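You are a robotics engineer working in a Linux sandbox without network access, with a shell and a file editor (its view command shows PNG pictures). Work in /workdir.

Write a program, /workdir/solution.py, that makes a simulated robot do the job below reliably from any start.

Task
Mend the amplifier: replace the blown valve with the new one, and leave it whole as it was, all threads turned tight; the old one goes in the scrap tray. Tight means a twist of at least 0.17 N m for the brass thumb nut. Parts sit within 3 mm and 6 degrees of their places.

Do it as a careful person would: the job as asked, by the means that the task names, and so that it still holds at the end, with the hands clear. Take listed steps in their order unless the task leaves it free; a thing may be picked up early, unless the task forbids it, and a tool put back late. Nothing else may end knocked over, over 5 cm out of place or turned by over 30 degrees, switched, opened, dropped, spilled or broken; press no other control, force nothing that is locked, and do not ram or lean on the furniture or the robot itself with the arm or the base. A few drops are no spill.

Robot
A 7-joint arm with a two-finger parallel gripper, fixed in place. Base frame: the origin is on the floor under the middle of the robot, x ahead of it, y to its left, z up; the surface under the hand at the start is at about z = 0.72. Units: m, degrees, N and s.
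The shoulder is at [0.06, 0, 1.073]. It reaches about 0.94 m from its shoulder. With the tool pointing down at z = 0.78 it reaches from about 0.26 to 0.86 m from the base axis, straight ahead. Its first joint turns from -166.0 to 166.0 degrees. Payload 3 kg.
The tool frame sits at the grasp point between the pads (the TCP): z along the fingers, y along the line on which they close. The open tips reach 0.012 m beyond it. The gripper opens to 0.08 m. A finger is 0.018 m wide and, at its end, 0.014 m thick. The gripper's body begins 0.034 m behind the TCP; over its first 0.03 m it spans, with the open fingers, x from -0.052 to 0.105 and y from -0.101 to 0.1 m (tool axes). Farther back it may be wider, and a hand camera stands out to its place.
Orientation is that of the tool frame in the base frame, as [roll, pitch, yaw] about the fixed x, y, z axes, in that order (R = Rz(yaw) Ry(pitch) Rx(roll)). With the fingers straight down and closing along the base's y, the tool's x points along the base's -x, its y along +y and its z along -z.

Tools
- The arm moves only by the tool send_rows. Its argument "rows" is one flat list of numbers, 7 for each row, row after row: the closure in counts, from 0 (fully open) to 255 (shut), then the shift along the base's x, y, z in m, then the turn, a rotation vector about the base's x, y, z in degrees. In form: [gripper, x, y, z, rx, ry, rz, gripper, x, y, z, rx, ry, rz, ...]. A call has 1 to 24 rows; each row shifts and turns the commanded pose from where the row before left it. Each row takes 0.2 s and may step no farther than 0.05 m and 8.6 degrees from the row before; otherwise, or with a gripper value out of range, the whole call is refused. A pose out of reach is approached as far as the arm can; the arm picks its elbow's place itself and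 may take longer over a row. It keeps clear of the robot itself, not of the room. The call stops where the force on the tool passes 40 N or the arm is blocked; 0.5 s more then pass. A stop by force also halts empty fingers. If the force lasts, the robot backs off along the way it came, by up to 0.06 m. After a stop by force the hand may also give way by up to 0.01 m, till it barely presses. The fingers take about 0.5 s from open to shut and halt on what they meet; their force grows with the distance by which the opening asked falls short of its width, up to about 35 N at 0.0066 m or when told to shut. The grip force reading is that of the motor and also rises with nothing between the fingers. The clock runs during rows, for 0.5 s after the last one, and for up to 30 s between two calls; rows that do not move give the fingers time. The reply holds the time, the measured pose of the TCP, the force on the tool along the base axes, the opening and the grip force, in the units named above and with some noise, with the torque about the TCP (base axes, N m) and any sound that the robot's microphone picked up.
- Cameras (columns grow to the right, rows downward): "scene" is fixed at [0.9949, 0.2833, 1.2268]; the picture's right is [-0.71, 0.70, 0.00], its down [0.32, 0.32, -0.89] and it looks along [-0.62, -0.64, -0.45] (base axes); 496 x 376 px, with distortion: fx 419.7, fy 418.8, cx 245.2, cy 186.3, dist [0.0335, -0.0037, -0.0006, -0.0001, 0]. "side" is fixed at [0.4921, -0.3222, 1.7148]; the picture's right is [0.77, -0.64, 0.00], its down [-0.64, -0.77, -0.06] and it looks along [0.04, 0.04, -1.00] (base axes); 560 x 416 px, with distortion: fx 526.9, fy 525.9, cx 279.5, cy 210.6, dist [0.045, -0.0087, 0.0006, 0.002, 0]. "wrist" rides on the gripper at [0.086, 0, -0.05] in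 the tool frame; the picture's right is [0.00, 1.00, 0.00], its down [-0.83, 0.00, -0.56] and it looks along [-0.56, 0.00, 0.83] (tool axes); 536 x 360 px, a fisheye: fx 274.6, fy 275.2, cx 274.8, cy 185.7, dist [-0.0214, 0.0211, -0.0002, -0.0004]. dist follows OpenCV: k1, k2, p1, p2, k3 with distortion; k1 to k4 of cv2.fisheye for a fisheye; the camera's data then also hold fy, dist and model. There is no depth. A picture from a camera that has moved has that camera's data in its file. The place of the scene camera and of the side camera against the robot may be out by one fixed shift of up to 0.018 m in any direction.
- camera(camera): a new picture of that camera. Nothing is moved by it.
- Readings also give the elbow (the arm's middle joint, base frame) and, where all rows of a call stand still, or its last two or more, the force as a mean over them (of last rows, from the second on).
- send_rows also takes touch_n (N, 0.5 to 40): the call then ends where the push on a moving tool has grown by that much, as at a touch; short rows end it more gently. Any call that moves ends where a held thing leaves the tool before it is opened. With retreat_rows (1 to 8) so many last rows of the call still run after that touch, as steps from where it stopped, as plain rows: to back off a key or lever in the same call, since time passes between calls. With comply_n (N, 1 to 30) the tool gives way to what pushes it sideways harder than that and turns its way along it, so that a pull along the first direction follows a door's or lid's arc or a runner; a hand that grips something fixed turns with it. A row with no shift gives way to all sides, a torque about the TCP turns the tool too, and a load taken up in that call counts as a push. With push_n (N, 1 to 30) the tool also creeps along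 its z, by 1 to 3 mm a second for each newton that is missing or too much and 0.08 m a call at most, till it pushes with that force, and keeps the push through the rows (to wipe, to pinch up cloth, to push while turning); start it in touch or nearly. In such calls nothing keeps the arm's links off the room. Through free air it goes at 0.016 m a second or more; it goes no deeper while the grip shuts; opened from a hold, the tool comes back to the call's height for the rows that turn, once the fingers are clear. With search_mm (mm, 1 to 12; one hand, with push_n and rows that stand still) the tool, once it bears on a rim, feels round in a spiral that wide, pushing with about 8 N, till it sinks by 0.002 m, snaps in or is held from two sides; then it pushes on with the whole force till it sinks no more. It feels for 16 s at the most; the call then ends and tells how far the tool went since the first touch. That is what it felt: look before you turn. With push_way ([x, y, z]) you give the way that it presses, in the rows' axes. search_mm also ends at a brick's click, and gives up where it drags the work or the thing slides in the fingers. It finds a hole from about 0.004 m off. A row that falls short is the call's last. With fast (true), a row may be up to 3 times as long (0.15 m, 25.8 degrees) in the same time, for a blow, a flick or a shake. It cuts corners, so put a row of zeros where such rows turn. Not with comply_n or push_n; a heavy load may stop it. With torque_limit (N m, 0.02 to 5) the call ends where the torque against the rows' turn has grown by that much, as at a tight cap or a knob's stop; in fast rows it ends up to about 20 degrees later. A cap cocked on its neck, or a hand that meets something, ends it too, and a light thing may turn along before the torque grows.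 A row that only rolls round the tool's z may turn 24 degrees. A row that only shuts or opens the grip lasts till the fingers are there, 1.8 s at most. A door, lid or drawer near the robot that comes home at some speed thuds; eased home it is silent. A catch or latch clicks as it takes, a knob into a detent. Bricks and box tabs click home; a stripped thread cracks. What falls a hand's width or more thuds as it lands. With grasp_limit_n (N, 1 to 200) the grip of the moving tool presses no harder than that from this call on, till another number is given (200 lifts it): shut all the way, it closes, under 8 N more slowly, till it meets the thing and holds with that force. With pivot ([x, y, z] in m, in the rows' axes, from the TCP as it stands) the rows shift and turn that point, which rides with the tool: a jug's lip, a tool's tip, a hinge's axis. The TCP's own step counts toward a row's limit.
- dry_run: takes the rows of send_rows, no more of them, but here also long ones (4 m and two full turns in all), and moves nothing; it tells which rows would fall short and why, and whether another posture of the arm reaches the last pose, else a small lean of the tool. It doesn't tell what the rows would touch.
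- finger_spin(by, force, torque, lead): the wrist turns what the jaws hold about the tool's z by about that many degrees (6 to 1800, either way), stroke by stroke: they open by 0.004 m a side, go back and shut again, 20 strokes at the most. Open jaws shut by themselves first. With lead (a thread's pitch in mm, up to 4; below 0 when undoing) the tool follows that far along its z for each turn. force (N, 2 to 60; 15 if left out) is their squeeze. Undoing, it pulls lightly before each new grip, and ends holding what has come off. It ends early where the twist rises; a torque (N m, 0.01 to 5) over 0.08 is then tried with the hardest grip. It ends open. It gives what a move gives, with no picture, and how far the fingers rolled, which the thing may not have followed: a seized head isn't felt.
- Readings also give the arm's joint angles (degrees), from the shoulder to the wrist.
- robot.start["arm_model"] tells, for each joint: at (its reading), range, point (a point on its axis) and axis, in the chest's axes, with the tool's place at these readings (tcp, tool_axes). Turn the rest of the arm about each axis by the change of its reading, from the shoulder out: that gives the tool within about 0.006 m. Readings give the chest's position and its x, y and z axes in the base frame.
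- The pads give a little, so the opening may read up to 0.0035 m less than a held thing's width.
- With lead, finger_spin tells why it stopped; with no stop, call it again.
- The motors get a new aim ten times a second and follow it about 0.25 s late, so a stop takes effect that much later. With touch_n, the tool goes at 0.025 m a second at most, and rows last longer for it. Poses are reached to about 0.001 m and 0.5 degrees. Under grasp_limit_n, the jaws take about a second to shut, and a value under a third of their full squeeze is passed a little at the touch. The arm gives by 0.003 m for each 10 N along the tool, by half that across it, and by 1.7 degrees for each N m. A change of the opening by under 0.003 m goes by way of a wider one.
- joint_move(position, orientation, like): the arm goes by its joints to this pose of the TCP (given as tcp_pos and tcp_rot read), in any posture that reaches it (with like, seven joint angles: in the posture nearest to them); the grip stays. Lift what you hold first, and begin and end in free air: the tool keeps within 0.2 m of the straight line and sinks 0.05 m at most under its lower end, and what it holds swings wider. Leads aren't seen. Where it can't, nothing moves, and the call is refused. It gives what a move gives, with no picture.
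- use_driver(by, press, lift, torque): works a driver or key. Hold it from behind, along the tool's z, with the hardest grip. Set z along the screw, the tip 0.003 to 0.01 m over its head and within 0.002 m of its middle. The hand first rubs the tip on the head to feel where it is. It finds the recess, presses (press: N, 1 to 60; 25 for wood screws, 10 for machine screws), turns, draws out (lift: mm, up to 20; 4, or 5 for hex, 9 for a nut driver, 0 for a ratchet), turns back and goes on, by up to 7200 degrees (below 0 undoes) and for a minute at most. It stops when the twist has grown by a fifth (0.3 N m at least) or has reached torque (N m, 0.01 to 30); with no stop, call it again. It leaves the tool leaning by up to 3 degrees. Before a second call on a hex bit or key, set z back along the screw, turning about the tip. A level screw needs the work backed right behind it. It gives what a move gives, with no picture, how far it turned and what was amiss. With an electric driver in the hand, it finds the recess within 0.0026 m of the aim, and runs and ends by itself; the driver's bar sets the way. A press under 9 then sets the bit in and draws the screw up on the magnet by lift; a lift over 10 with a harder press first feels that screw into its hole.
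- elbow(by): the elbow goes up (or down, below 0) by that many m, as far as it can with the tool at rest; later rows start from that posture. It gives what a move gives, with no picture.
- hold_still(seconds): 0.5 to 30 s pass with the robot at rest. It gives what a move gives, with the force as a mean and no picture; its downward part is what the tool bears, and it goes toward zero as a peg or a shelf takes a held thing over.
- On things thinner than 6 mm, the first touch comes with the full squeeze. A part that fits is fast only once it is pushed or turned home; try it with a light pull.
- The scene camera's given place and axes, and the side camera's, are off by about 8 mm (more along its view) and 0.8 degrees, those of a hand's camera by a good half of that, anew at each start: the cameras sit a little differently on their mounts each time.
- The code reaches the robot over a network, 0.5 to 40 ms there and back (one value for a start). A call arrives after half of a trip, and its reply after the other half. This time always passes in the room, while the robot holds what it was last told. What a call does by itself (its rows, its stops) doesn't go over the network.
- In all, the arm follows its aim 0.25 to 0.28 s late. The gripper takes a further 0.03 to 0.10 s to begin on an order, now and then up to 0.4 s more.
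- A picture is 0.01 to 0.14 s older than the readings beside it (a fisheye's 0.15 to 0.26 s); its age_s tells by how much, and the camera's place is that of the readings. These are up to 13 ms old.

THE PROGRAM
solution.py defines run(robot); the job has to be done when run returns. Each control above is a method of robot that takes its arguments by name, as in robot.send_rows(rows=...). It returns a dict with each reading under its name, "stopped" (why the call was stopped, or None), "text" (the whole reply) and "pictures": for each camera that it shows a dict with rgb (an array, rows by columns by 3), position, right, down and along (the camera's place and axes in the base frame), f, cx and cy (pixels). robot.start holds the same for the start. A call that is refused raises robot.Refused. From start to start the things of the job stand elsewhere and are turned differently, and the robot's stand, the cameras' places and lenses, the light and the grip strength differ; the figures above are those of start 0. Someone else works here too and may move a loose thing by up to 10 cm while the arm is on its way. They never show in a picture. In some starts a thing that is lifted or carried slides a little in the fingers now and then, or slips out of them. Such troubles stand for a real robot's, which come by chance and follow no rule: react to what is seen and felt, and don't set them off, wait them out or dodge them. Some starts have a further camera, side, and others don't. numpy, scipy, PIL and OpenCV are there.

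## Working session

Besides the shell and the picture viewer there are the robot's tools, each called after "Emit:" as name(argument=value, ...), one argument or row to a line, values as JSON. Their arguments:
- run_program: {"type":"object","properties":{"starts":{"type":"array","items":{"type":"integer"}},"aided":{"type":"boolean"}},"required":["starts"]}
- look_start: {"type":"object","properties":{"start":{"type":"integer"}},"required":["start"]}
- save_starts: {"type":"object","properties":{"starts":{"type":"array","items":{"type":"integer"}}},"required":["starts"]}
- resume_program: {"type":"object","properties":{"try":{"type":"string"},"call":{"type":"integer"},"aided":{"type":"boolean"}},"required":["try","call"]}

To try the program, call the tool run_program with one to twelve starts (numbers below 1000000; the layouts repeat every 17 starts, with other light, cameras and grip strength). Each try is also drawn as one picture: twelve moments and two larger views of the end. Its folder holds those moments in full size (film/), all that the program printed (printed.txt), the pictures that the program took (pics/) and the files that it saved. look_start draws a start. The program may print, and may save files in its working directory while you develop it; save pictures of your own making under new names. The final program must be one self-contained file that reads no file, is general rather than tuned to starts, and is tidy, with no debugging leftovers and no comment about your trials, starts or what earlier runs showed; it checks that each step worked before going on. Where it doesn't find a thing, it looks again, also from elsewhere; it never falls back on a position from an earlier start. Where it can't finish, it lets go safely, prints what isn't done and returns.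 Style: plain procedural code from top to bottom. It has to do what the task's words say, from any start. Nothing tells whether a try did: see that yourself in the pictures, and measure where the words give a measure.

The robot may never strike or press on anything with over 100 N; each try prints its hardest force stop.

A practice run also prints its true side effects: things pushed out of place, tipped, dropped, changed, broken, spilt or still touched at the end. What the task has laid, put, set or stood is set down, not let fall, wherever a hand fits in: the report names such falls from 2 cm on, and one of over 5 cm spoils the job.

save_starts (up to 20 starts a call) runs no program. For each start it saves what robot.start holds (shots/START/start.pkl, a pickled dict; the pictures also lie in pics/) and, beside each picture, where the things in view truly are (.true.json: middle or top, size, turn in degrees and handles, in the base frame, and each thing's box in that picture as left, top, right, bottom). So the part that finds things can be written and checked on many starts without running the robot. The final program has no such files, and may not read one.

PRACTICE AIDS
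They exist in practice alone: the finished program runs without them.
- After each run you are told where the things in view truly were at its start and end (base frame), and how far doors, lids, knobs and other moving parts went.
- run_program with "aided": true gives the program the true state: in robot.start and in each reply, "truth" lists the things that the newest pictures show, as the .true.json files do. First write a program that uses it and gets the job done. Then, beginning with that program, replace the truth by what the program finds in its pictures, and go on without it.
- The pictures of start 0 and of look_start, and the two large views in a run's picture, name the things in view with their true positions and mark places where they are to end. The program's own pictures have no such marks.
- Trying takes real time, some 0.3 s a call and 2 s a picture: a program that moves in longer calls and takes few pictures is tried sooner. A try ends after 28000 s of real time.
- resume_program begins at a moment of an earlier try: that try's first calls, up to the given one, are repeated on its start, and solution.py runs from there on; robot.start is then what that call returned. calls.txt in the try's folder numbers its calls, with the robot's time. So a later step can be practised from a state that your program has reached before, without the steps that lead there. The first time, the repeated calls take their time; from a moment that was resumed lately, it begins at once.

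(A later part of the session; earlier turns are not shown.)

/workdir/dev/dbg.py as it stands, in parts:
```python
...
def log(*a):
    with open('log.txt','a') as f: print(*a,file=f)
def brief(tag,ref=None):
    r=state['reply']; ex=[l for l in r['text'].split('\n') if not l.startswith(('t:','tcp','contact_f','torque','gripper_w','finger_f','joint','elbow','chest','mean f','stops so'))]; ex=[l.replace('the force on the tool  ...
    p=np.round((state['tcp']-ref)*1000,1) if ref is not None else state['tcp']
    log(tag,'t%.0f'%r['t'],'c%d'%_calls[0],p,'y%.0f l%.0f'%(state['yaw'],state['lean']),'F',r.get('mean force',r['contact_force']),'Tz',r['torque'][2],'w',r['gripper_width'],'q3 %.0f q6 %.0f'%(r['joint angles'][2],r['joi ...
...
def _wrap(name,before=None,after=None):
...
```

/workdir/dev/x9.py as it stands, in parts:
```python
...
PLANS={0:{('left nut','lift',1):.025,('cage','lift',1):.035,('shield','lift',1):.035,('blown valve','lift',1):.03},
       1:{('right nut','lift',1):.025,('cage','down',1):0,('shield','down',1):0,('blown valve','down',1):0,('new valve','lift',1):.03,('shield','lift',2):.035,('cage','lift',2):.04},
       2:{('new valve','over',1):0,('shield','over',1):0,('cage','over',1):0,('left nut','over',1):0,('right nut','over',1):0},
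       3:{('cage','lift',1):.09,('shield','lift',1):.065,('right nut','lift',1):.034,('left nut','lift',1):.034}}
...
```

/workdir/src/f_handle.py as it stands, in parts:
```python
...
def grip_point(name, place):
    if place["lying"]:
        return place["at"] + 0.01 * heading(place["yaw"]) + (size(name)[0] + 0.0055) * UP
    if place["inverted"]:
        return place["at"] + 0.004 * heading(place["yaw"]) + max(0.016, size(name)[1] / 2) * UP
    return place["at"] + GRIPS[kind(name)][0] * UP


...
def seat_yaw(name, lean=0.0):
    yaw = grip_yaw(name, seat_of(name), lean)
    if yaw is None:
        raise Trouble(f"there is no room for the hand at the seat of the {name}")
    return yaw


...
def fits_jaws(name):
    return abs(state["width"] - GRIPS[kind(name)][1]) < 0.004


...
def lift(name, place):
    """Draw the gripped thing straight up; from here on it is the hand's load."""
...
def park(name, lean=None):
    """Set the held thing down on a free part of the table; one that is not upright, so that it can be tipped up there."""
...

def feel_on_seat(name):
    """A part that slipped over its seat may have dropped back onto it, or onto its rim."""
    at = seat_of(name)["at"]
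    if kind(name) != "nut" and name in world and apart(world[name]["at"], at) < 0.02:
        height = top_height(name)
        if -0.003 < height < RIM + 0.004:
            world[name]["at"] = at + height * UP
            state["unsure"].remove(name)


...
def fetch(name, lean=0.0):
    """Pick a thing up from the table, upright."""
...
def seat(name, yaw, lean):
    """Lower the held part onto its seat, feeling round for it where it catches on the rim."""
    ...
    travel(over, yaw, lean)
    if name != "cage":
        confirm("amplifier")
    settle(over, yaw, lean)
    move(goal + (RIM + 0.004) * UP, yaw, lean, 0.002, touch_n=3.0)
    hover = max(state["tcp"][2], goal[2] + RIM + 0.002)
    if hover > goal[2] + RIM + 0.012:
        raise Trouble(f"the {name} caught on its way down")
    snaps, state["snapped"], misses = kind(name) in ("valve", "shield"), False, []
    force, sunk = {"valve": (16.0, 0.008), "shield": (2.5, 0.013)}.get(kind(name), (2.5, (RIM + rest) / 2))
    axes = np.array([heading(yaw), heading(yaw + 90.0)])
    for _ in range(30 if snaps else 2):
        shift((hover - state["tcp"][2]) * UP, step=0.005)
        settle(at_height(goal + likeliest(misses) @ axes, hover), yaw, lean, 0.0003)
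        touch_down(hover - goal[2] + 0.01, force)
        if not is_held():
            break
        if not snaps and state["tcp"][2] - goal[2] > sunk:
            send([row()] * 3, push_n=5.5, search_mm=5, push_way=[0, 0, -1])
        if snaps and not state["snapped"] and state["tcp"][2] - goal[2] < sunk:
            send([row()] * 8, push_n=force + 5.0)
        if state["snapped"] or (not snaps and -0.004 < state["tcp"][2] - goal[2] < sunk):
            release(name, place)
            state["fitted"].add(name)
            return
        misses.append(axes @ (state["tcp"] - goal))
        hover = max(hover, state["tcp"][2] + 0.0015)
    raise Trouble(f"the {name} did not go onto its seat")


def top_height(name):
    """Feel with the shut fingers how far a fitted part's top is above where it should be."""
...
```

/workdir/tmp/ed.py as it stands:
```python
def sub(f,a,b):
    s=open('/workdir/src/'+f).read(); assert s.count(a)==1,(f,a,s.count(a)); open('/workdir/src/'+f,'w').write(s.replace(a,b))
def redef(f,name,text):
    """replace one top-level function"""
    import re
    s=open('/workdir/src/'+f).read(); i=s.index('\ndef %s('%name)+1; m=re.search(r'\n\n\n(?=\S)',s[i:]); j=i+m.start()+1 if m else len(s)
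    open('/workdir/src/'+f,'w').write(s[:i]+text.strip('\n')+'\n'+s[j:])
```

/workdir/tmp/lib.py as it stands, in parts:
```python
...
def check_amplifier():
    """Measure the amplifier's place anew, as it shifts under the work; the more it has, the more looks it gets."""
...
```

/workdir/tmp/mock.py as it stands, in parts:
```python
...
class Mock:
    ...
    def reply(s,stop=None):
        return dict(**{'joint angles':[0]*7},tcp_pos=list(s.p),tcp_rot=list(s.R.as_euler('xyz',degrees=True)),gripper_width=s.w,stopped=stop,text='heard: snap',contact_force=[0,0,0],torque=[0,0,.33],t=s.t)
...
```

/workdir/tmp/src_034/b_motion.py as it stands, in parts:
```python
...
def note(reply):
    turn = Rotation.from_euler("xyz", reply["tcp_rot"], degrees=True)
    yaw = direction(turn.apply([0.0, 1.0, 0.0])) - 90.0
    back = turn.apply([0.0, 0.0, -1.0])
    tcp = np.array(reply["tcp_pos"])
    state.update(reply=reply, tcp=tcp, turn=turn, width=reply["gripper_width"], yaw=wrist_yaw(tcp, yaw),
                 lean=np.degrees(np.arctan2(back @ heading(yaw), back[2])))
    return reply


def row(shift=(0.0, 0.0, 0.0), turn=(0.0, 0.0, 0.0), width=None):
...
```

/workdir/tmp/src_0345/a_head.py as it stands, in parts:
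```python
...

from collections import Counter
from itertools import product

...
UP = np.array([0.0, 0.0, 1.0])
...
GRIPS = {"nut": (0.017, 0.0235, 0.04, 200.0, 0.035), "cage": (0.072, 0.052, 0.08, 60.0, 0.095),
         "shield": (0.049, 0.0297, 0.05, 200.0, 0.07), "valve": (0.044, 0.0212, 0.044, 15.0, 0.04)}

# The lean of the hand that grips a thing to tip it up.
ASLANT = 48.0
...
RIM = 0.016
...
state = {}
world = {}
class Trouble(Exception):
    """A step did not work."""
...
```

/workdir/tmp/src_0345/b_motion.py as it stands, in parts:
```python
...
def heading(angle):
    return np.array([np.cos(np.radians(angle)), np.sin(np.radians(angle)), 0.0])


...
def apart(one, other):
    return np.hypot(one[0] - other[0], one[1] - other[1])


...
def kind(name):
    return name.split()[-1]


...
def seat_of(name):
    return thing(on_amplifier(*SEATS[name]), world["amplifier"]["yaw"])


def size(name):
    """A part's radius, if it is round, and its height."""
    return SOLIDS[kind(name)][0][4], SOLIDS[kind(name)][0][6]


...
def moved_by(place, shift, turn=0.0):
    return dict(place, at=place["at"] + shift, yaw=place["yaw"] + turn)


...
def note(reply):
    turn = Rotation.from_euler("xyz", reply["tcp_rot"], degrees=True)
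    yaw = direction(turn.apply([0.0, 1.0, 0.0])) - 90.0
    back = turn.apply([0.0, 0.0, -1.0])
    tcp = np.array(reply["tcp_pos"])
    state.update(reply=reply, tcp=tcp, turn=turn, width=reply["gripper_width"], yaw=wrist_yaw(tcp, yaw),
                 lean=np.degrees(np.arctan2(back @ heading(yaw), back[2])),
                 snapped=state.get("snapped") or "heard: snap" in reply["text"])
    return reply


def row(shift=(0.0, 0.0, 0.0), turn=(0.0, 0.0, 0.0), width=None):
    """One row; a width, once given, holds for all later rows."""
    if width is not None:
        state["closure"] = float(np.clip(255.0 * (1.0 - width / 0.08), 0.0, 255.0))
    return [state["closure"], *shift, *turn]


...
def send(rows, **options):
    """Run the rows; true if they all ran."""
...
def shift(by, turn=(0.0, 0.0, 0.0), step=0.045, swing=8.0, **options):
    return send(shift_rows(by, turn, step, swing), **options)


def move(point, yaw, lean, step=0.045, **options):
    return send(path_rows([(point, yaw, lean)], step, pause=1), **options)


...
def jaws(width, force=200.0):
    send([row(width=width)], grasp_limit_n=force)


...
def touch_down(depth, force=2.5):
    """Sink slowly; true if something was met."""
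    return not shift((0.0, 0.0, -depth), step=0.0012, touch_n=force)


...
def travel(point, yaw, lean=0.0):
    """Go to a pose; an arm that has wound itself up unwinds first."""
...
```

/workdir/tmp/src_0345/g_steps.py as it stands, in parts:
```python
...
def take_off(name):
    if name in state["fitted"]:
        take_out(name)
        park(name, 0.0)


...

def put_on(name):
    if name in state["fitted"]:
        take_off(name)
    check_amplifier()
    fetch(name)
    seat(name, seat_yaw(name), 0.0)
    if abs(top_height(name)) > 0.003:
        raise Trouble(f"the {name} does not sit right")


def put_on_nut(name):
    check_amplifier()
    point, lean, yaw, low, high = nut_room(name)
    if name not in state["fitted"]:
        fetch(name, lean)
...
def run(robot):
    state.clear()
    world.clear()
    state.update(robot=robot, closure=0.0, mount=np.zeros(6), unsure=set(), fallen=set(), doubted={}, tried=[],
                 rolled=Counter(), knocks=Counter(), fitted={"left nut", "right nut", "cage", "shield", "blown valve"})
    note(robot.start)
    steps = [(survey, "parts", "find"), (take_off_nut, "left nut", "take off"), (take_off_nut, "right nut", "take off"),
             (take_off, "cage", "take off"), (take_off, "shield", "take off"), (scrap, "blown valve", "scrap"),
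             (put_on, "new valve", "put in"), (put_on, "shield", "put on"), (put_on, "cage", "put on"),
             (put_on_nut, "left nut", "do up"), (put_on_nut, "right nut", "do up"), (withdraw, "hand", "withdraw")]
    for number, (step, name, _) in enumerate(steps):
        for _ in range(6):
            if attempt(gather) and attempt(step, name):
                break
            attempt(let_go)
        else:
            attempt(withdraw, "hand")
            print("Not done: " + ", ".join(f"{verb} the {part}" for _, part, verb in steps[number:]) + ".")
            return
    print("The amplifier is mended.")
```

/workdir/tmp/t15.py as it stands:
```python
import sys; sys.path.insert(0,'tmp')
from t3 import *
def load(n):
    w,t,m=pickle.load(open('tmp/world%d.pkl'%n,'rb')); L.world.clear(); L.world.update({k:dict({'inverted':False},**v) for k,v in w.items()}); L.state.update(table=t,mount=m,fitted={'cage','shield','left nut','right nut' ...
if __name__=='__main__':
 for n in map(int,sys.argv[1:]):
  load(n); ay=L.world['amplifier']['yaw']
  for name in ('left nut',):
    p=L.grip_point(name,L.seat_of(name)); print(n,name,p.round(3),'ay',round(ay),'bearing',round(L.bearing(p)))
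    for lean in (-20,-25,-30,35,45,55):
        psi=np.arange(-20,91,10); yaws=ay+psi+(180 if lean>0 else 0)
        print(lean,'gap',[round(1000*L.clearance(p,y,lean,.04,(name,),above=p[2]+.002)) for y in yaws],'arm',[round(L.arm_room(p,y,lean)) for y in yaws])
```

```bash
cd /workdir; for d in runs/043_start18 runs/043_start46 runs/047_start10; do echo $d; awk '/^== put_on new valve/{p=1} /^== put_on cage/{p=0} p' $d/log.txt | grep -B4 -A4 'pop' | cut -c1-200; done; echo; grep -h -B1 'pop' runs/049_start6[1-3]/log.txt | cut -c1-200; head -5 runs/049_start62/calls.txt | cut -c1-300
```

```text
runs/043_start18
   hop True x -0.2 y -1.0 z 15.8 [-0.1, -0.1, 0.3] [0.02, -0.03, -0.04]
   hop True x 0.9 y 0.6 z 5.7 [-0.7, -1.0, -0.3] [0.01, 0.04, 0.01]
   send t539 c302 [0.4486 0.3565 0.8167] y-38 l-0 F [-3.69, -1.74, 4.71] Tz -0.02 w 0.0302 q3 -33 q6 30 ['heard: snap']
  release (0.4487 0.3564 0.768 y1.8) t539 c303 [-0.1  0.2  0.1] y-38 l-0 F [-3.69, -1.74, 4.71] Tz -0.02 w 0.0302 q3 -33 q6 30 ['heard: snap']
   send t549 c307 [0.4535 0.3609 0.8419] y-38 l-0 F [0.5, 1.0, 0.6] Tz 0.05 w 0.0 q3 -35 q6 32 ['heard: pop', 'row 20: touch']
  top -0.4
runs/043_start46
  confirm amplifier w028 0.70 near 0.70 at 2.1 e 0.2 -32.0 y-0.2 held e 0.3 -0.5 tz 0.869 tilt 0 ty 4.0 foot z 0.838
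   send t459 c260 [0.4979 0.3782 0.8169] y-37 l-0 F [0.5, 0.7, -2.0] Tz 0.02 w 0.0301 q3 -37 q6 37 ['heard: snap', 'row 20: touch']
   hop True x -0.2 y 0.8 z 0.0 [0.5, 0.7, -2.0] [0.01, -0.02, 0.02]
  release (0.4978 0.3769 0.768 y2.8) t459 c262 [0.3 0.8 0. ] y-37 l-0 F [0.5, 0.7, -2.0] Tz 0.02 w 0.0301 q3 -37 q6 37 ['heard: snap', 'row 20: touch']
   send t469 c266 [0.5012 0.3808 0.8421] y-37 l0 F [0.9, 0.1, 0.8] Tz -0.02 w 0.0003 q3 -38 q6 39 ['heard: pop', 'row 19: touch']
  top -0.2
runs/047_start10
  top -0.5
== bring_over shield t518 c306 real 633
  confirm shield w033 0.61 near 0.61 at 0.0 e -0.4 -0.5 tz 0.799 tilt 0 ty -70.0 
  grasped t537 c319 [ 0.4 -0.1  0.1] y121 l0 F [0.62, 0.15, 0.14] Tz -0.03 w 0.0303 q3 34 q6 38 
   send t539 c319 [0.4995 0.4025 0.8362] y121 l0 F [-0.5, -0.3, 0.1] Tz 0.02 w 0.0303 q3 35 q6 40 ['heard: pop']
  lifted t541 c321 [0.499  0.4022 0.8863] y121 l0 F [0.2, -0.1, 0.4] Tz -0.02 w 0.0303 q3 39 q6 44 
  release (0.2672 0.4324 0.720 y121.4) t556 c328 [ 0.   0.  -0.6] y122 l-0 F [0.1, 0.5, -0.2] Tz -0.01 w 0.0303 q3 30 q6 22 ['row 4: touch']
== find shield t558 c330 real 674
  cand shield w035 1.03(0.2672 0.4324 0.720 y0.0) 0.32(0.3137 0.4474 0.720 y3.0 L) 0.22(0.2852 0.4594 0.720 y150.0 L)
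--
  confirm amplifier w040 0.64 near 0.64 at 0.0 e 0.2 -30.7 y-0.4 held e -0.8 -0.1 tz 0.870 tilt 0 ty 141.0 foot z 0.839
   send t620 c363 [0.499  0.4031 0.8171] y-29 l0 F [-0.5, 2.4, -0.5] Tz -0.02 w 0.0301 q3 8 q6 33 ['heard: snap', 'row 18: touch']
   hop True x -0.3 y 0.4 z 0.0 [-0.5, 2.4, -0.5] [-0.17, 0.14, -0.02]
  release (0.4993 0.4024 0.768 y291.6) t620 c365 [-0.1  0.5  0. ] y-29 l0 F [-0.5, 2.4, -0.5] Tz -0.02 w 0.0301 q3 8 q6 33 ['heard: snap', 'row 18: touch']
   send t629 c369 [0.5014 0.4061 0.842 ] y-28 l-0 F [-0.5, 1.4, -0.2] Tz 0.01 w 0.0 q3 8 q6 36 ['heard: pop', 'row 19: touch']
  top -0.3

  grasped t297 c164 [ 0.1 -0.4 -0. ] y-29 l0 F [0.06, 0.3, -0.02] Tz -0.01 w 0.0303 q3 25 q6 35 
   send t299 c164 [0.4994 0.4039 0.8374] y-29 l0 F [0.0, 0.9, 0.3] Tz -0.03 w 0.0303 q3 26 q6 37 ['heard: pop']
--
  grasped t331 c182 [-0.   0.2 -0. ] y-39 l-0 F [0.18, 0.8, -0.11] Tz 0.02 w 0.0207 q3 12 q6 33 
   send t333 c182 [0.499  0.4034 0.8335] y-39 l-0 F [-0.3, -0.2, -1.2] Tz 0.01 w 0.0207 q3 13 q6 35 ['heard: pop']
--
  confirm amplifier w018 0.64 near 0.64 at 0.0  
   send t326 c180 [0.5269 0.4247 0.8174] y215 l-0 F [0.49, -1.39, 0.47] Tz 0.0 w 0.03 q3 60 q6 58 ['heard: pop']
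  grasped t326 c181 [-0.3  0.6  0.4] y215 l-0 F [0.49, -1.39, 0.47] Tz 0.0 w 0.03 q3 60 q6 58 ['heard: pop']
--
  grasped t382 c208 [-0.  -0.  -0.2] y225 l0 F [0.2, -0.5, 0.24] Tz -0.03 w 0.0211 q3 63 q6 60 
   send t384 c208 [0.526  0.4254 0.8333] y225 l-0 F [0.1, 0.0, 1.2] Tz -0.02 w 0.0211 q3 64 q6 61 ['heard: pop']
--
  release (0.5270 0.4243 0.768 y254.9) t541 c298 [0.9 0.2 0. ] y215 l-0 F [1.2, 0.1, -2.3] Tz 0.02 w 0.0295 q3 24 q6 39 ['heard: snap', 'row 21: touch']
   send t551 c302 [0.5308 0.4213 0.8421] y215 l-0 F [-0.4, 0.9, 0.2] Tz 0.01 w 0.0 q3 26 q6 42 ['heard: pop', 'row 20: touch']
--
  grasped t298 c162 [-0.   0.5  0.3] y-37 l0 F [0.62, 0.58, 0.06] Tz -0.01 w 0.0297 q3 -40 q6 38 
   send t300 c162 [0.4973 0.3784 0.838 ] y-37 l0 F [0.2, 0.1, 0.2] Tz 0.0 w 0.0297 q3 -42 q6 40 ['heard: pop']
--
  grasped t340 c185 [0.3 0.  0.2] y-27 l0 F [-0.1, -0.2, 0.72] Tz 0.02 w 0.0213 q3 -40 q6 38 
   send t342 c185 [0.4977 0.3781 0.8332] y-27 l0 F [0.1, -0.6, -0.7] Tz 0.01 w 0.0213 q3 -42 q6 40 ['heard: pop']
1 0.0 s camera
2 0.1 s dry_run
3 2.1 s send_rows
4 2.1 s camera
5 2.2 s dry_run
```

```bash
cd /workdir; cat runs/0[3-5]*/log.txt | grep -o "'heard[^']*'" | sort | uniq -c | sort -rn | head -20; for d in runs/04[3-9]_* runs/05*; do echo -n "$(basename $d):"; grep -o "'heard[^']*'" $d/log.txt | grep -oE "snap|pop" | cut -c1 | tr -d '\n'; echo -n " "; done; echo; cat tmp/ed.py; cat dev/x5.py
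```

```text
    219 'heard: snap'
    191 'heard: pop'
     27 'heard: thud'
      2 'heard: thud, thud'
043_start18:ppsssp 043_start22:ppssss 043_start28: 043_start34: 043_start37:pppsss 043_start43:ppssss 043_start44:ppsss 043_start46:ppssssp 044_start34: 045_start16:ppssss 045_start28:pppsss 045_start32:ppsss 045_start34:ppssss 045_start45:pppssss 045_start47:pppsss 045_start48:pppsss 045_start58:ppssss 046_start45: 047_start0:ppspppssss 047_start1:pppssss 047_start10:ppsspssp 047_start2:pp 047_start3:pspppsss 047_start7:pssppsss 047_start8:psppsss 047_start9:pppss 048_start11:pp 048_start12:ppp 048_start13:ppp 048_start14:pp 048_start26:pp 048_start4:ppp 048_start5:ppp 048_start6:pp 049_start60:ppssss 049_start61:ppssss 049_start62:pppssssp 049_start63:ppsss 049_start64:ppsss 049_start65:pppssss 049_start66:pppssss 049_start67:pppssss 050_start68:ppssss 050_start69:ppsss 050_start70:ppssss 050_start71:pppsss 050_start72:pppssss 050_start73:pppssss 050_start74:pppssss 050_start75:pppsss 050_start76:ppssss 050_start81:ppsss 050_start89:pppsss 050_start98:pppsss 051_start87:pp 051_start88:ppsppsss 051_start90:ppssss 051_start91:ppssspssp 051_start92:ppsppsss 051_start94:ppsss 051_start95:pppsssppss 051_start96: 
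def sub(f,a,b):
    s=open('/workdir/src/'+f).read(); assert s.count(a)==1,(f,a,s.count(a)); open('/workdir/src/'+f,'w').write(s.replace(a,b))
def redef(f,name,text):
    """replace one top-level function"""
    import re
    s=open('/workdir/src/'+f).read(); i=s.index('\ndef %s('%name)+1; m=re.search(r'\n\n\n(?=\S)',s[i:]); j=i+m.start()+1 if m else len(s)
    open('/workdir/src/'+f,'w').write(s[:i]+text.strip('\n')+'\n'+s[j:])
# deliberately tip parts all the way round, with pictures at each stage (practice only)
import pickle
def adopt(robot,f):
    s=pickle.load(open(f,'rb')); state.clear(); world.clear()
    state.update(robot=robot,closure=0.0,mount=s['mount'],unsure=set(),fallen=set(),doubted={},tried=[],rolled=Counter(),knocks=Counter(),fitted=set(s['extra']['fitted']),tint=s['extra']['tint'],t0=time.time())
    world.update({k:dict({'inverted':False},**v) for k,v in s['world'].items()}); note(robot.start); row(width=state['width'])
    d=f[:-8]; pics=[]
    keep=dict(state)
    for i in range(1,7):
        q=pickle.load(open(d+'w%03d.pkl'%i,'rb')); state.update(tcp=q['p'],turn=Rotation.from_matrix(q['R']),width=q['width']); pics.append(prepared(q['pic']))
    map_table(pics); note(robot.start)
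```

```bash
cd /workdir; for s in 91 96; do grep -n -A14 'DROP.*cage' runs/051_start$s/log.txt | cut -c1-170 | head -24; echo; done; ls runs/051_start91/film | head -20
```

```text
122:## DROP over cage
123-  dropped t650 c400 [0.6456 0.2437 0.9386] y-45 l-0 F [-0.14, -0.28, -0.07] Tz 0.0 w 0.0 q3 -26 q6 51 
124-!! put_on:cage/seat:cage: the hand was stopped on its way t650 c400 [0.6456 0.2437 0.9386] y-45 l-0 F [-0.14, -0.28, -0.07] Tz 0.0 w 0.0 q3 -26 q6 51 
125-let_go t650 c400 [0.6456 0.2437 0.9386] y-45 l-0 F [-0.14, -0.28, -0.07] Tz 0.0 w 0.0 q3 -26 q6 51 
126-   send t655 c403 [0.6475 0.2494 0.8883] y-45 l0 F [0.1, 0.2, 0.7] Tz 0.0 w 0.0 q3 -23 q6 46 ['heard: pop', 'row 3: touch']
127-  top 20.0
128-== bring_over cage t656 c406 real 846
129-  confirm cage w043 0.06 near 0.25 at 11.7 e -10.7 -6.7 tz 0.827 tilt 16 ty -45.0 
130-!! bring_over:cage/grasp:cage/confirm:cage: the cage is not where it was t657 c408 [0.6454 0.2438 0.9054] y-46 l-0 F [-0.15, -0.1, -0.18] Tz -0.01 w 0.063 q3 -24 q6 4
131-let_go t657 c408 [0.6454 0.2438 0.9054] y-46 l-0 F [-0.15, -0.1, -0.18] Tz -0.01 w 0.063 q3 -24 q6 47 
132-  top 20.5
133-== find cage t663 c414 real 856
134-  cand cage w047 0.27(0.6893 0.2308 0.768 y132.0) 0.27(0.6803 0.2413 0.768 y135.0) 0.23(0.6248 0.2983 0.768 y144.0)
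135-  inspect cage False False False
136-  cand cage w050 0.34(1.0433 0.2923 0.720 y-6.0) 0.22(0.9893 0.2998 0.720 y168.0) 0.17(1.0283 0.3013 0.720 y18.0)

69:## DROP lift cage
70-  dropped t427 c239 [0.5179 0.3821 0.934 ] y75 l0 F [0.11, 0.34, -0.06] Tz -0.01 w 0.0 q3 -7 q6 46 
71-!! take_off:cage/lift:cage: the cage did not come up with the hand t427 c239 [0.5179 0.3821 0.934 ] y75 l0 F [0.11, 0.34, -0.06] Tz -0.01 w 0.0 q3 -7 q6 46 
72-let_go t427 c239 [0.5179 0.3821 0.934 ] y75 l0 F [0.11, 0.34, -0.06] Tz -0.01 w 0.0 q3 -7 q6 46 
73-  top 19.5
74-== bring_over cage t432 c245 real 519
75-  confirm cage w039 0.01 near 0.29 at 12.7 e -7.4 7.7 tz 0.827 tilt 11 ty -102.0 
76-!! bring_over:cage/grasp:cage/confirm:cage: the cage is not where it was t434 c247 [0.5183 0.3819 0.9038] y75 l0 F [0.36, -0.34, 0.05] Tz -0.02 w 0.0633 q3 -6 q6 42 
77-let_go t434 c247 [0.5183 0.3819 0.9038] y75 l0 F [0.36, -0.34, 0.05] Tz -0.02 w 0.0633 q3 -6 q6 42 
78-  top 19.8
79-== bring_over cage t440 c253 real 527
80-  confirm cage w040 0.01 near 0.27 at 12.7 e -7.4 7.7 tz 0.827 tilt 12 ty -102.0 
81-!! bring_over:cage/grasp:cage: the fingers met something beside the cage t447 c260 [0.5173 0.3821 0.8797] y74 l0 F [-0.5, 0.0, -0.2] Tz 0.01 w 0.063 q3 -5 q6 40 ['row 
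82-let_go t447 c260 [0.5173 0.3821 0.8797] y74 l0 F [-0.5, 0.0, -0.2] Tz 0.01 w 0.063 q3 -5 q6 40 ['row 11: touch']
83-  top 19.9

00_0s.png
01_38s.png
02_76s.png
03_134s.png
04_189s.png
05_263s.png
06_369s.png
07_508s.png
08_662s.png
09_816s.png
10_955s.png
11_1087s.png
```

```bash
cd /workdir
python3 - <<'E'
import sys; sys.path.insert(0,'tmp')
from ed import *
sub('a_head.py','from collections import Counter\n','import re\nfrom collections import Counter\n')
sub('a_head.py','''# The lean of the hand that grips''','''# The valve and the shield snap into catches and pop out of them: how many of these hold once a part is on.
CATCHES = {"new valve": 1, "shield": 2, "cage": 2}

# The lean of the hand that grips''')
sub('b_motion.py','''                 lean=np.degrees(np.arctan2(back @ heading(yaw), back[2])),
                 snapped=state.get("snapped") or "heard: snap" in reply["text"])
''','''                 lean=np.degrees(np.arctan2(back @ heading(yaw), back[2])))
    for sound in re.findall("snap|pop", " ".join(re.findall("heard: .*", reply["text"]))):
        state["catches"] = min(state["catches"] + 1, 2) if sound == "snap" else max(state["catches"] - 1, 0)
''')
sub('f_handle.py','''    snaps, state["snapped"], misses = kind(name) in ("valve", "shield"), False, []
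''','''    snaps, misses = kind(name) in ("valve", "shield"), []
    if snaps:
        state["catches"] = min(state["catches"], CATCHES[name] - 1)
''')
sub('f_handle.py','''        if snaps and not state["snapped"] and state["tcp"][2] - goal[2] < sunk:
            send([row()] * 8, push_n=force + 5.0)
        if state["snapped"] or (not snaps and -0.004 < state["tcp"][2] - goal[2] < sunk):
''','''        if snaps and state["catches"] < CATCHES[name] and state["tcp"][2] - goal[2] < sunk:
            send([row()] * 8, push_n=force + 5.0)
        home = state["catches"] >= CATCHES[name] if snaps else -0.004 < state["tcp"][2] - goal[2] < sunk
        if home:
''')
redef('f_handle.py','feel_on_seat','''
def lift_off_studs(name):
    """A cage that stands on its studs may lean either way: get the open jaws round it, draw it upright and take it away."""
    place, yaw = world[name], seat_yaw(name)
    point = grip_point(name, place)
    row(width=0.08)
    for aside in (0.012, -0.012):
        beside = point + aside * heading(yaw + 90.0)
        travel(beside + 0.045 * UP, yaw)
        if move(beside, yaw, 0.0, 0.003, touch_n=3.0):
            move(point, yaw, 0.0, 0.002)
            send([row(width=width) for width in (0.074, 0.068, 0.062, 0.056)])
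            jaws(0.0, GRIPS[name][3])
            if fits_jaws(name):
                lift(name, place)
                return park(name, 0.0)
            break
    raise Trouble(f"the fingers did not get round the {name}")


def feel_on_seat(name):
    """A part that slipped over its seat may have dropped back onto it, or onto its rim."""
    place = seat_of(name)
    if kind(name) != "nut" and name in world and apart(world[name]["at"], place["at"]) < 0.02:
        height = top_height(name)
        if -0.003 < height < RIM + 0.008:
            world[name] = moved_by(place, min(height, RIM) * UP)
            if name == "cage" and height > RIM / 2:
                return lift_off_studs(name)
            state["unsure"].remove(name)
''')
redef('g_steps.py','put_on','''
def put_on(name):
    """Fit a part, and first the one beneath it if that has come loose. The shield's weak catch bears no feeling of its top."""
    if name in state["fitted"]:
        take_off(name)
    beneath = {"shield": "new valve", "cage": "shield"}.get(name)
    if beneath and state["catches"] < CATCHES[beneath]:
        put_on(beneath)
    check_amplifier()
    fetch(name)
    seat(name, seat_yaw(name), 0.0)
    if (name != "shield" and abs(top_height(name)) > 0.003) or state["catches"] < CATCHES[name]:
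        raise Trouble(f"the {name} does not sit right")
''')
sub('g_steps.py','''unsure=set(), fallen=set(), doubted={}, tried=[],''','''unsure=set(), fallen=set(), doubted={}, tried=[], catches=2,''')
E
grep -n snapped src/*.py dev/dbg.py tmp/mock.py; grep -n 'heard' tmp/mock.py
cat > dev/x11.py <<'E'
# practice only: drop the cage over the amplifier, and press the shield out of its catch
def _pressed(r,name,*a):
    if name=='shield' and not state.get('pressed'):
        state['pressed']=1; place=seat_of(name); yaw=seat_yaw(name)
        top=place['at']+(size(name)[1]+0.0123)*UP+0.009*heading(yaw+90.0)
        row(width=0.0); travel(top+.035*UP,yaw); move(top+.02*UP,yaw,0.0,.005)
        for f in (4,6,9):
            touch_down(.03,f); brief('## press %d catches %d'%(f,state['catches'])); shift(.003*UP)
            if state['catches']<2: break
        shift(.03*UP)
_wrap('seat',None,_pressed)
_wrap('lift_off_studs',lambda n: log('== lift_off_studs'))
for k in PLANS: PLANS[k]={('cage','lift',1):.09,('cage','over',1):0}
E
dev/build.sh dev/x9.py dev/x11.py; cat tmp/mock.py | head -60
```

```text
9:        return dict(**{'joint angles':[0]*7},tcp_pos=list(s.p),tcp_rot=list(s.R.as_euler('xyz',degrees=True)),gripper_width=s.w,stopped=stop,text='heard: snap',contact_force=[0,0,0],torque=[0,0,.33],t=s.t)
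# kinematic mock: runs the whole program with ideal mechanics and recorded perception, to catch slips in the code
import sys; sys.path.insert(0,'tmp')
from t15 import *
class Mock:
    class Refused(Exception): pass
    def __init__(s):
        s.p=np.array([.42,-.2,1.12]); s.R=L.attitude(0); s.w=.08; s.t=0; s.start=s.reply()
    def reply(s,stop=None):
        return dict(**{'joint angles':[0]*7},tcp_pos=list(s.p),tcp_rot=list(s.R.as_euler('xyz',degrees=True)),gripper_width=s.w,stopped=stop,text='heard: snap',contact_force=[0,0,0],torque=[0,0,.33],t=s.t)
    def dry_run(s,rows): assert len(rows)<=24*7; return {}
    def send_rows(s,rows,**k):
        rows=np.reshape(rows,(-1,7)); assert len(rows)<=24
        for r in rows:
            assert np.linalg.norm(r[1:4])<=.05 and np.linalg.norm(r[4:])<=8.6,r
            s.p=s.p+r[1:4]; s.R=Rot.from_rotvec(r[4:],degrees=True)*s.R; s.t+=.2
            s.w=max(.08*(1-r[0]/255),L.GRIPS[L.kind(s.name)][1] if s.name in L.SEATS else 0)
        s.t+=.5
        return s.reply()
for d in FULL:
    if len(sys.argv)>1 and str(num(d)) not in sys.argv[1:]: continue
    L=lib(); import t15; t15.L=L; m=Mock(); m.name=''; out=[]; t0=time.time()
    def survey(_): load(num(d))
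    L.survey=survey; L.take_picture=lambda:None; L.confirm=lambda n:None; L.check_amplifier=lambda:L.amplifier_view(0); L.find=lambda n:None; L.top_height=lambda n:0
    def td(depth,force=0):
        z=(L.state['tcp']+L.state['turn'].apply(L.state['foot']))[2]; n=L.state['held']
        floor=L.seat_of(n)['at'][2]+(.0065 if 'nut' in n else 0) if L.apart(L.state['tcp'],L.seat_of(n)['at'])<.01 else .72
        L.shift((floor-z)*L.UP); return True
    L.touch_down=td
    g=L.grasp
    def grasp(name,*a): m.name=name; g(name,*a)
    L.grasp=grasp; r=L.release
    def release(name,place):
        r(name,place)
        if place['at'][2]<.73: out.append('%s(%.2f,%.2f r%.2f)'%(name[:3]+'L'*place['lying'],*((place['at']-L.world['amplifier']['at'])@np.array([L.heading(L.world['amplifier']['yaw']+a) for a in (0,90)]).T),L.apart(place['at'],L.SHOULDER)))
    L.release=release
    L.run(m); print(num(d),'t%.0f cpu %.0f'%(m.t,time.time()-t0),*out)
```

```bash
cd /workdir; timeout 300 python3 tmp/mock.py 18 32 2>&1 | tail -5
```

```text
The amplifier is mended.
18 t506 cpu 9 lef(-0.01,-0.13 r0.48) rig(0.04,-0.19 r0.51) cag(-0.27,0.14 r0.52) shi(0.10,-0.25 r0.55) blo(0.27,-0.07 r0.77)
The amplifier is mended.
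32 t558 cpu 7 lef(0.19,-0.11 r0.57) rig(0.17,-0.21 r0.49) cag(0.33,-0.09 r0.56) shi(0.11,-0.27 r0.46) blo(0.24,0.15 r0.82) newL(0.05,-0.17 r0.58) new(0.09,-0.15 r0.58)
```

Emit:
run_program(
  starts=[91,96,17,18,20,22,31,33],
  aided=true,
)

```text
start 91: the program ran to its end; ended at 523 s after 359 calls; force stops 0; side effects: va shield is still touched; picture: runs/052_start91/film.png
truly, at the start (base frame, m): practice amplifier middle [0.667, 0.267, 0.775], turned -46.0 degrees; valve cage middle [0.646, 0.246, 0.812], turned -46.0 degrees; tall output valve middle [0.649, 0.243, 0.807], turned -46.0 degrees; tall output valve middle [0.677, 0.215, 0.807], turned -46.0 degrees; new valve middle [0.535, 0.415, 0.748], turned 79.0 degrees; valve shield middle [0.615, 0.278, 0.799], turned -46.0 degrees; brass thumb nut middle [0.572, 0.322, 0.777], turned -46.0 degrees; brass thumb nut middle [0.72, 0.17, 0.777], turned -46.0 degrees; scrap tray top [0.871, 0.094, 0.724], turned -43.0 degrees
truly, at the end (base frame, m): practice amplifier middle [0.667, 0.267, 0.775], turned -46.0 degrees; valve cage middle [0.55, 0.021, 0.764], turned -45.0 degrees; tall output valve middle [0.648, 0.243, 0.807], turned -46.0 degrees; tall output valve middle [0.676, 0.214, 0.807], turned -46.0 degrees; new valve middle [0.615, 0.277, 0.797], turned 33.0 degrees; valve shield middle [0.614, 0.277, 0.799], turned -46.0 degrees; brass thumb nut middle [0.555, 0.155, 0.727], turned 121.0 degrees; brass thumb nut middle [0.617, 0.095, 0.727], turned 26.0 degrees; blown valve middle [0.838, 0.106, 0.752], turned 7.0 degrees; scrap tray top [0.871, 0.094, 0.724], turned -43.0 degrees; spare valve holder middle [0.468, 0.468, 0.733], turned -35.0 degrees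; scrap tray middle [0.871, 0.094, 0.734], turned -43.0 degrees; pedal leaflet middle [0.936, 0.483, 0.853], turned -45.0 degrees; boom microphone middle [0.955, 0.29, 1.007], turned 135.0 degrees
Trouble: the cage did not come up with the hand.
CRASH ~~~~^^^^^^^
  File "solution.py", line 1591, in inner
    if after: after(r,*a,**k)
              ~~~~~^^^^^^^^^^
  File "solution.py", line 1634, in _touched
    name=state['held']; d=(state['tcp']+state['turn'].apply(state['foot'])-seat_of(name)['at'])*1000
         ~~~~~^^^^^^^^
KeyError: 'held'

start 96: the program ran to its end; ended at 513 s after 327 calls; force stops 0; side effects: va shield is still touched; picture: runs/052_start96/film.png
truly, at the start (base frame, m): practice amplifier middle [0.546, 0.374, 0.775], turned -105.0 degrees; valve cage middle [0.517, 0.382, 0.812], turned -105.0 degrees; tall output valve middle [0.516, 0.378, 0.807], turned -105.0 degrees; tall output valve middle [0.505, 0.339, 0.807], turned -105.0 degrees; new valve middle [0.375, 0.462, 0.748], turned -67.0 degrees; valve shield middle [0.528, 0.424, 0.799], turned -105.0 degrees; brass thumb nut middle [0.545, 0.484, 0.777], turned -105.0 degrees; brass thumb nut middle [0.489, 0.28, 0.777], turned -105.0 degrees; blown valve middle [0.528, 0.424, 0.797], turned -105.0 degrees; scrap tray top [0.823, 0.276, 0.724], turned -104.0 degrees; spare valve holder middle [0.467, 0.581, 0.733], turned -61.0 degrees
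truly, at the end (base frame, m): practice amplifier middle [0.546, 0.374, 0.775], turned -105.0 degrees; valve cage middle [0.168, 0.512, 0.764], turned -60.0 degrees; tall output valve middle [0.516, 0.378, 0.807], turned -105.0 degrees; tall output valve middle [0.505, 0.339, 0.807], turned -105.0 degrees; new valve middle [0.529, 0.425, 0.797], turned 158.0 degrees; valve shield middle [0.528, 0.424, 0.799], turned -105.0 degrees; brass thumb nut middle [0.487, 0.173, 0.727], turned -81.0 degrees; brass thumb nut middle [0.567, 0.153, 0.727], turned -29.0 degrees; blown valve middle [0.803, 0.25, 0.752], turned 49.0 degrees; scrap tray top [0.823, 0.276, 0.724], turned -104.0 degrees; spare valve holder middle [0.467, 0.581, 0.733], turned -61.0 degrees; scrap tray middle [0.823, 0.276, 0.734], turned -104.0 degrees; pedal leaflet middle [0.901, 0.59, 0.853], turned -45.0 degrees; boom microphone middle [0.919, 0.396, 1.007], turned 135.0 degrees
Trouble: the cage did not come up with the hand.
CRASH ~~~~^^^^^^^
  File "solution.py", line 1591, in inner
    if after: after(r,*a,**k)
              ~~~~~^^^^^^^^^^
  File "solution.py", line 1634, in _touched
    name=state['held']; d=(state['tcp']+state['turn'].apply(state['foot'])-seat_of(name)['at'])*1000
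         ~~~~~^^^^^^^^
KeyError: 'held'

start 17: the program ran to its end; ended at 513 s after 337 calls; force stops 0; side effects: va shield is still touched; picture: runs/052_start17/film.png
truly, at the start (base frame, m): practice amplifier middle [0.621, -0.231, 0.775], turned -76.0 degrees; valve cage middle [0.592, -0.238, 0.812], turned -76.0 degrees; tall output valve middle [0.593, -0.242, 0.807], turned -76.0 degrees; tall output valve middle [0.602, -0.281, 0.807], turned -76.0 degrees; new valve middle [0.684, -0.026, 0.748], turned -18.0 degrees; valve shield middle [0.581, -0.195, 0.799], turned -76.0 degrees; brass thumb nut middle [0.566, -0.135, 0.777], turned -76.0 degrees; brass thumb nut middle [0.617, -0.341, 0.777], turned -76.0 degrees; scrap tray top [0.587, -0.485, 0.724], turned 3.0 degrees; spare valve holder middle [0.594, -0.017, 0.733], turned -74.0 degrees; scrap tray middle [0.587, -0.485, 0.734], turned 3.0 degrees
truly, at the end (base frame, m): practice amplifier middle [0.62, -0.231, 0.775], turned -76.0 degrees; valve cage middle [0.502, 0.132, 0.764], turned 59.0 degrees; tall output valve middle [0.591, -0.242, 0.807], turned -76.0 degrees; tall output valve middle [0.601, -0.281, 0.807], turned -76.0 degrees; new valve middle [0.58, -0.195, 0.797], turned -145.0 degrees; valve shield middle [0.58, -0.195, 0.799], turned -76.0 degrees; brass thumb nut middle [0.461, -0.249, 0.727], turned -147.0 degrees; brass thumb nut middle [0.4, -0.309, 0.727], turned -102.0 degrees; blown valve middle [0.587, -0.484, 0.752], turned -13.0 degrees; scrap tray top [0.587, -0.485, 0.724], turned 3.0 degrees; spare valve holder middle [0.594, -0.017, 0.733], turned -74.0 degrees; scrap tray middle [0.587, -0.485, 0.734], turned 3.0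 degrees; pedal leaflet middle [0.954, -0.32, 0.853], turned -90.0 degrees; boom microphone middle [0.83, -0.47, 1.007], turned 90.0 degrees
Trouble: the cage did not come up with the hand.
CRASH ~~~~^^^^^^^
  File "solution.py", line 1591, in inner
    if after: after(r,*a,**k)
              ~~~~~^^^^^^^^^^
  File "solution.py", line 1634, in _touched
    name=state['held']; d=(state['tcp']+state['turn'].apply(state['foot'])-seat_of(name)['at'])*1000
         ~~~~~^^^^^^^^
KeyError: 'held'

start 18: the program ran to its end; ended at 579 s after 376 calls; force stops 0; side effects: va shield is still touched; picture: runs/052_start18/film.png
truly, at the start (base frame, m): practice amplifier middle [0.491, 0.389, 0.775], turned 2.0 degrees; valve cage middle [0.492, 0.359, 0.812], turned 2.0 degrees; tall output valve middle [0.496, 0.359, 0.807], turned 2.0 degrees; tall output valve middle [0.536, 0.36, 0.807], turned 2.0 degrees; new valve middle [0.721, 0.44, 0.748], turned 66.0 degrees; valve shield middle [0.448, 0.357, 0.799], turned 2.0 degrees; brass thumb nut middle [0.387, 0.355, 0.777], turned 2.0 degrees; brass thumb nut middle [0.598, 0.362, 0.777], turned 2.0 degrees; blown valve middle [0.448, 0.357, 0.797], turned 2.0 degrees; scrap tray top [0.766, 0.297, 0.724], turned -30.0 degrees
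truly, at the end (base frame, m): practice amplifier middle [0.491, 0.388, 0.775], turned 2.0 degrees; valve cage middle [0.242, 0.489, 0.764], turned 92.0 degrees; tall output valve middle [0.496, 0.358, 0.807], turned 2.0 degrees; tall output valve middle [0.536, 0.359, 0.807], turned 2.0 degrees; new valve middle [0.449, 0.356, 0.797], turned 89.0 degrees; valve shield middle [0.448, 0.356, 0.799], turned 2.0 degrees; brass thumb nut middle [0.504, 0.228, 0.727], turned -8.0 degrees; brass thumb nut middle [0.562, 0.169, 0.727], turned -53.0 degrees; blown valve middle [0.767, 0.297, 0.752], turned 52.0 degrees; scrap tray top [0.766, 0.297, 0.724], turned -30.0 degrees; spare valve holder middle [0.369, 0.598, 0.733], turned -42.0 degrees; scrap tray middle [0.766, 0.297, 0.734], turned -30.0 degrees; boom microphone middle [0.849, 0.467, 1.007], turned 135.0 degrees
Trouble: the cage did not come up with the hand.
CRASH ~~~~^^^^^^^
  File "solution.py", line 1591, in inner
    if after: after(r,*a,**k)
              ~~~~~^^^^^^^^^^
  File "solution.py", line 1634, in _touched
    name=state['held']; d=(state['tcp']+state['turn'].apply(state['foot'])-seat_of(name)['at'])*1000
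         ~~~~~^^^^^^^^
KeyError: 'held'

start 20: the program ran to its end; ended at 517 s after 349 calls; force stops 0; side effects: va shield is still touched; picture: runs/052_start20/film.png
truly, at the start (base frame, m): practice amplifier middle [0.578, 0.512, 0.775], turned -58.0 degrees; valve cage middle [0.552, 0.496, 0.812], turned -58.0 degrees; tall output valve middle [0.554, 0.493, 0.807], turned -58.0 degrees; tall output valve middle [0.575, 0.459, 0.807], turned -58.0 degrees; new valve middle [0.381, 0.616, 0.748], turned 160.0 degrees; valve shield middle [0.529, 0.534, 0.799], turned -58.0 degrees; brass thumb nut middle [0.497, 0.587, 0.777], turned -58.0 degrees; brass thumb nut middle [0.608, 0.406, 0.777], turned -58.0 degrees; blown valve middle [0.529, 0.534, 0.797], turned -58.0 degrees; scrap tray top [0.706, 0.271, 0.724], turned -51.0 degrees
truly, at the end (base frame, m): practice amplifier middle [0.577, 0.512, 0.775], turned -58.0 degrees; valve cage middle [0.322, 0.406, 0.764], turned -148.0 degrees; tall output valve middle [0.554, 0.492, 0.807], turned -58.0 degrees; tall output valve middle [0.575, 0.459, 0.807], turned -58.0 degrees; new valve middle [0.528, 0.533, 0.797], turned 132.0 degrees; valve shield middle [0.528, 0.533, 0.799], turned -58.0 degrees; brass thumb nut middle [0.461, 0.387, 0.727], turned -72.0 degrees; brass thumb nut middle [0.401, 0.327, 0.727], turned 100.0 degrees; blown valve middle [0.707, 0.273, 0.752], turned -7.0 degrees; scrap tray top [0.706, 0.271, 0.724], turned -51.0 degrees; pedal leaflet middle [0.759, 0.66, 0.853], turned -45.0 degrees; spare valve holder middle [0.293, 0.645, 0.733], turned -52.0 degrees; boom microphone middle [0.778, 0.467, 1.007], turned 135.0 degrees; scrap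 tray middle [0.706, 0.271, 0.734], turned -51.0 degrees; pickup leaflet middle [0.459, 0.961, 0.853], turned -45.0 degrees
Trouble: the cage did not come up with the hand.
CRASH ~~~~^^^^^^^
  File "solution.py", line 1591, in inner
    if after: after(r,*a,**k)
              ~~~~~^^^^^^^^^^
  File "solution.py", line 1634, in _touched
    name=state['held']; d=(state['tcp']+state['turn'].apply(state['foot'])-seat_of(name)['at'])*1000
         ~~~~~^^^^^^^^
KeyError: 'held'

start 22: the program ran to its end; ended at 534 s after 358 calls; force stops 0; side effects: va shield is still touched; picture: runs/052_start22/film.png
truly, at the start (base frame, m): practice amplifier middle [0.134, -0.497, 0.775], turned -115.0 degrees; valve cage middle [0.107, -0.484, 0.812], turned -115.0 degrees; tall output valve middle [0.105, -0.488, 0.807], turned -115.0 degrees; tall output valve middle [0.088, -0.524, 0.807], turned -115.0 degrees; new valve middle [0.339, -0.613, 0.748], turned -21.0 degrees; valve shield middle [0.126, -0.444, 0.799], turned -115.0 degrees; brass thumb nut middle [0.152, -0.388, 0.777], turned -115.0 degrees; brass thumb nut middle [0.062, -0.58, 0.777], turned -115.0 degrees; blown valve middle [0.126, -0.444, 0.797], turned -115.0 degrees; scrap tray top [0.293, -0.715, 0.724], turned -59.0 degrees; spare valve holder middle [0.424, -0.342, 0.733], turned -128.0 degrees
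truly, at the end (base frame, m): practice amplifier middle [0.134, -0.497, 0.775], turned -115.0 degrees; valve cage middle [-0.079, -0.637, 0.764], turned -25.0 degrees; tall output valve middle [0.105, -0.488, 0.807], turned -115.0 degrees; tall output valve middle [0.088, -0.524, 0.807], turned -115.0 degrees; new valve middle [0.125, -0.444, 0.797], turned -167.0 degrees; valve shield middle [0.125, -0.444, 0.799], turned -115.0 degrees; brass thumb nut middle [-0.023, -0.455, 0.727], turned -166.0 degrees; brass thumb nut middle [-0.063, -0.536, 0.727], turned -40.0 degrees; blown valve middle [0.292, -0.716, 0.752], turned -71.0 degrees; scrap tray top [0.293, -0.715, 0.724], turned -59.0 degrees; scrap tray middle [0.293, -0.715, 0.734], turned -59.0 degrees; spare valve holder middle [0.424, -0.342, 0.733], turned -128.0 degrees; boom microphone middle [0.254, -0.849, 1.007], turned 45.0 degrees
Trouble: the cage did not come up with the hand.
CRASH ~~~~^^^^^^^
  File "solution.py", line 1591, in inner
    if after: after(r,*a,**k)
              ~~~~~^^^^^^^^^^
  File "solution.py", line 1634, in _touched
    name=state['held']; d=(state['tcp']+state['turn'].apply(state['foot'])-seat_of(name)['at'])*1000
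         ~~~~~^^^^^^^^
KeyError: 'held'

start 31: the program ran to its end; ended at 527 s after 364 calls; force stops 0; side effects: va shield is still touched; picture: runs/052_start31/film.png
truly, at the start (base frame, m): practice amplifier middle [0.299, 0.626, 0.775], turned 2.0 degrees; valve cage middle [0.3, 0.596, 0.812], turned 2.0 degrees; tall output valve middle [0.304, 0.596, 0.807], turned 2.0 degrees; tall output valve middle [0.344, 0.597, 0.807], turned 2.0 degrees; new valve middle [0.056, 0.732, 0.748], turned -70.0 degrees; valve shield middle [0.256, 0.595, 0.799], turned 2.0 degrees; brass thumb nut middle [0.194, 0.593, 0.777], turned 2.0 degrees; brass thumb nut middle [0.406, 0.599, 0.777], turned 2.0 degrees; blown valve middle [0.256, 0.595, 0.797], turned 2.0 degrees; scrap tray top [0.535, 0.616, 0.724], turned 7.0 degrees; spare valve holder middle [0.101, 0.598, 0.733], turned -2.0 degrees
truly, at the end (base frame, m): practice amplifier middle [0.299, 0.625, 0.775], turned 2.0 degrees; valve cage middle [0.35, 0.366, 0.764], turned 2.0 degrees; tall output valve middle [0.304, 0.596, 0.807], turned 2.0 degrees; tall output valve middle [0.344, 0.597, 0.807], turned 2.0 degrees; new valve middle [0.257, 0.594, 0.798], turned -66.0 degrees; valve shield middle [0.256, 0.594, 0.799], turned 1.0 degrees; brass thumb nut middle [0.312, 0.467, 0.727], turned 6.0 degrees; brass thumb nut middle [0.212, 0.468, 0.727], turned 170.0 degrees; blown valve middle [0.535, 0.616, 0.752], turned 60.0 degrees; scrap tray top [0.535, 0.616, 0.724], turned 7.0 degrees; spare valve holder middle [0.101, 0.598, 0.733], turned -2.0 degrees; scrap tray middle [0.535, 0.616, 0.734], turned 7.0 degrees; pedal leaflet middle [0.37, 0.954, 0.853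], turned 0.0 degrees; boom microphone middle [0.52, 0.83, 1.007], turned 180.0 degrees
Trouble: the cage did not come up with the hand.
CRASH ~~~~^^^^^^^
  File "solution.py", line 1591, in inner
    if after: after(r,*a,**k)
              ~~~~~^^^^^^^^^^
  File "solution.py", line 1634, in _touched
    name=state['held']; d=(state['tcp']+state['turn'].apply(state['foot'])-seat_of(name)['at'])*1000
         ~~~~~^^^^^^^^
KeyError: 'held'

start 33: the program ran to its end; ended at 535 s after 350 calls; force stops 0; side effects: va shield is still touched; picture: runs/052_start33/film.png
truly, at the start (base frame, m): practice amplifier middle [0.614, 0.291, 0.775], turned -23.0 degrees; valve cage middle [0.602, 0.264, 0.812], turned -23.0 degrees; tall output valve middle [0.606, 0.262, 0.807], turned -23.0 degrees; tall output valve middle [0.643, 0.246, 0.807], turned -23.0 degrees; new valve middle [0.676, 0.485, 0.748], turned -35.0 degrees; valve shield middle [0.562, 0.281, 0.799], turned -23.0 degrees; brass thumb nut middle [0.505, 0.306, 0.777], turned -23.0 degrees; brass thumb nut middle [0.7, 0.222, 0.777], turned -23.0 degrees; blown valve middle [0.562, 0.281, 0.797], turned -23.0 degrees; scrap tray top [0.861, 0.194, 0.724], turned -47.0 degrees
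truly, at the end (base frame, m): practice amplifier middle [0.614, 0.291, 0.775], turned -23.0 degrees; valve cage middle [0.352, 0.353, 0.764], turned 112.0 degrees; tall output valve middle [0.605, 0.262, 0.807], turned -23.0 degrees; tall output valve middle [0.642, 0.246, 0.807], turned -23.0 degrees; new valve middle [0.561, 0.28, 0.797], turned -88.0 degrees; valve shield middle [0.561, 0.281, 0.799], turned -24.0 degrees; brass thumb nut middle [0.513, 0.174, 0.727], turned -144.0 degrees; brass thumb nut middle [0.593, 0.115, 0.727], turned -166.0 degrees; blown valve middle [0.85, 0.185, 0.752], turned -12.0 degrees; scrap tray top [0.861, 0.194, 0.724], turned -47.0 degrees; spare valve holder middle [0.526, 0.529, 0.733], turned -17.0 degrees; scrap tray middle [0.861, 0.194, 0.734], turned -47.0 degrees; boom microphone middle [0.955, 0.361, 1.007], turned 135.0 degrees; pedal leaflet middle [0.936, 0.554, 0.853], turned -45.0 degrees
Trouble: the cage did not come up with the hand.
CRASH ~~~~^^^^^^^
  File "solution.py", line 1591, in inner
    if after: after(r,*a,**k)
              ~~~~~^^^^^^^^^^
  File "solution.py", line 1634, in _touched
    name=state['held']; d=(state['tcp']+state['turn'].apply(state['foot'])-seat_of(name)['at'])*1000
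         ~~~~~^^^^^^^^
KeyError: 'held'
```

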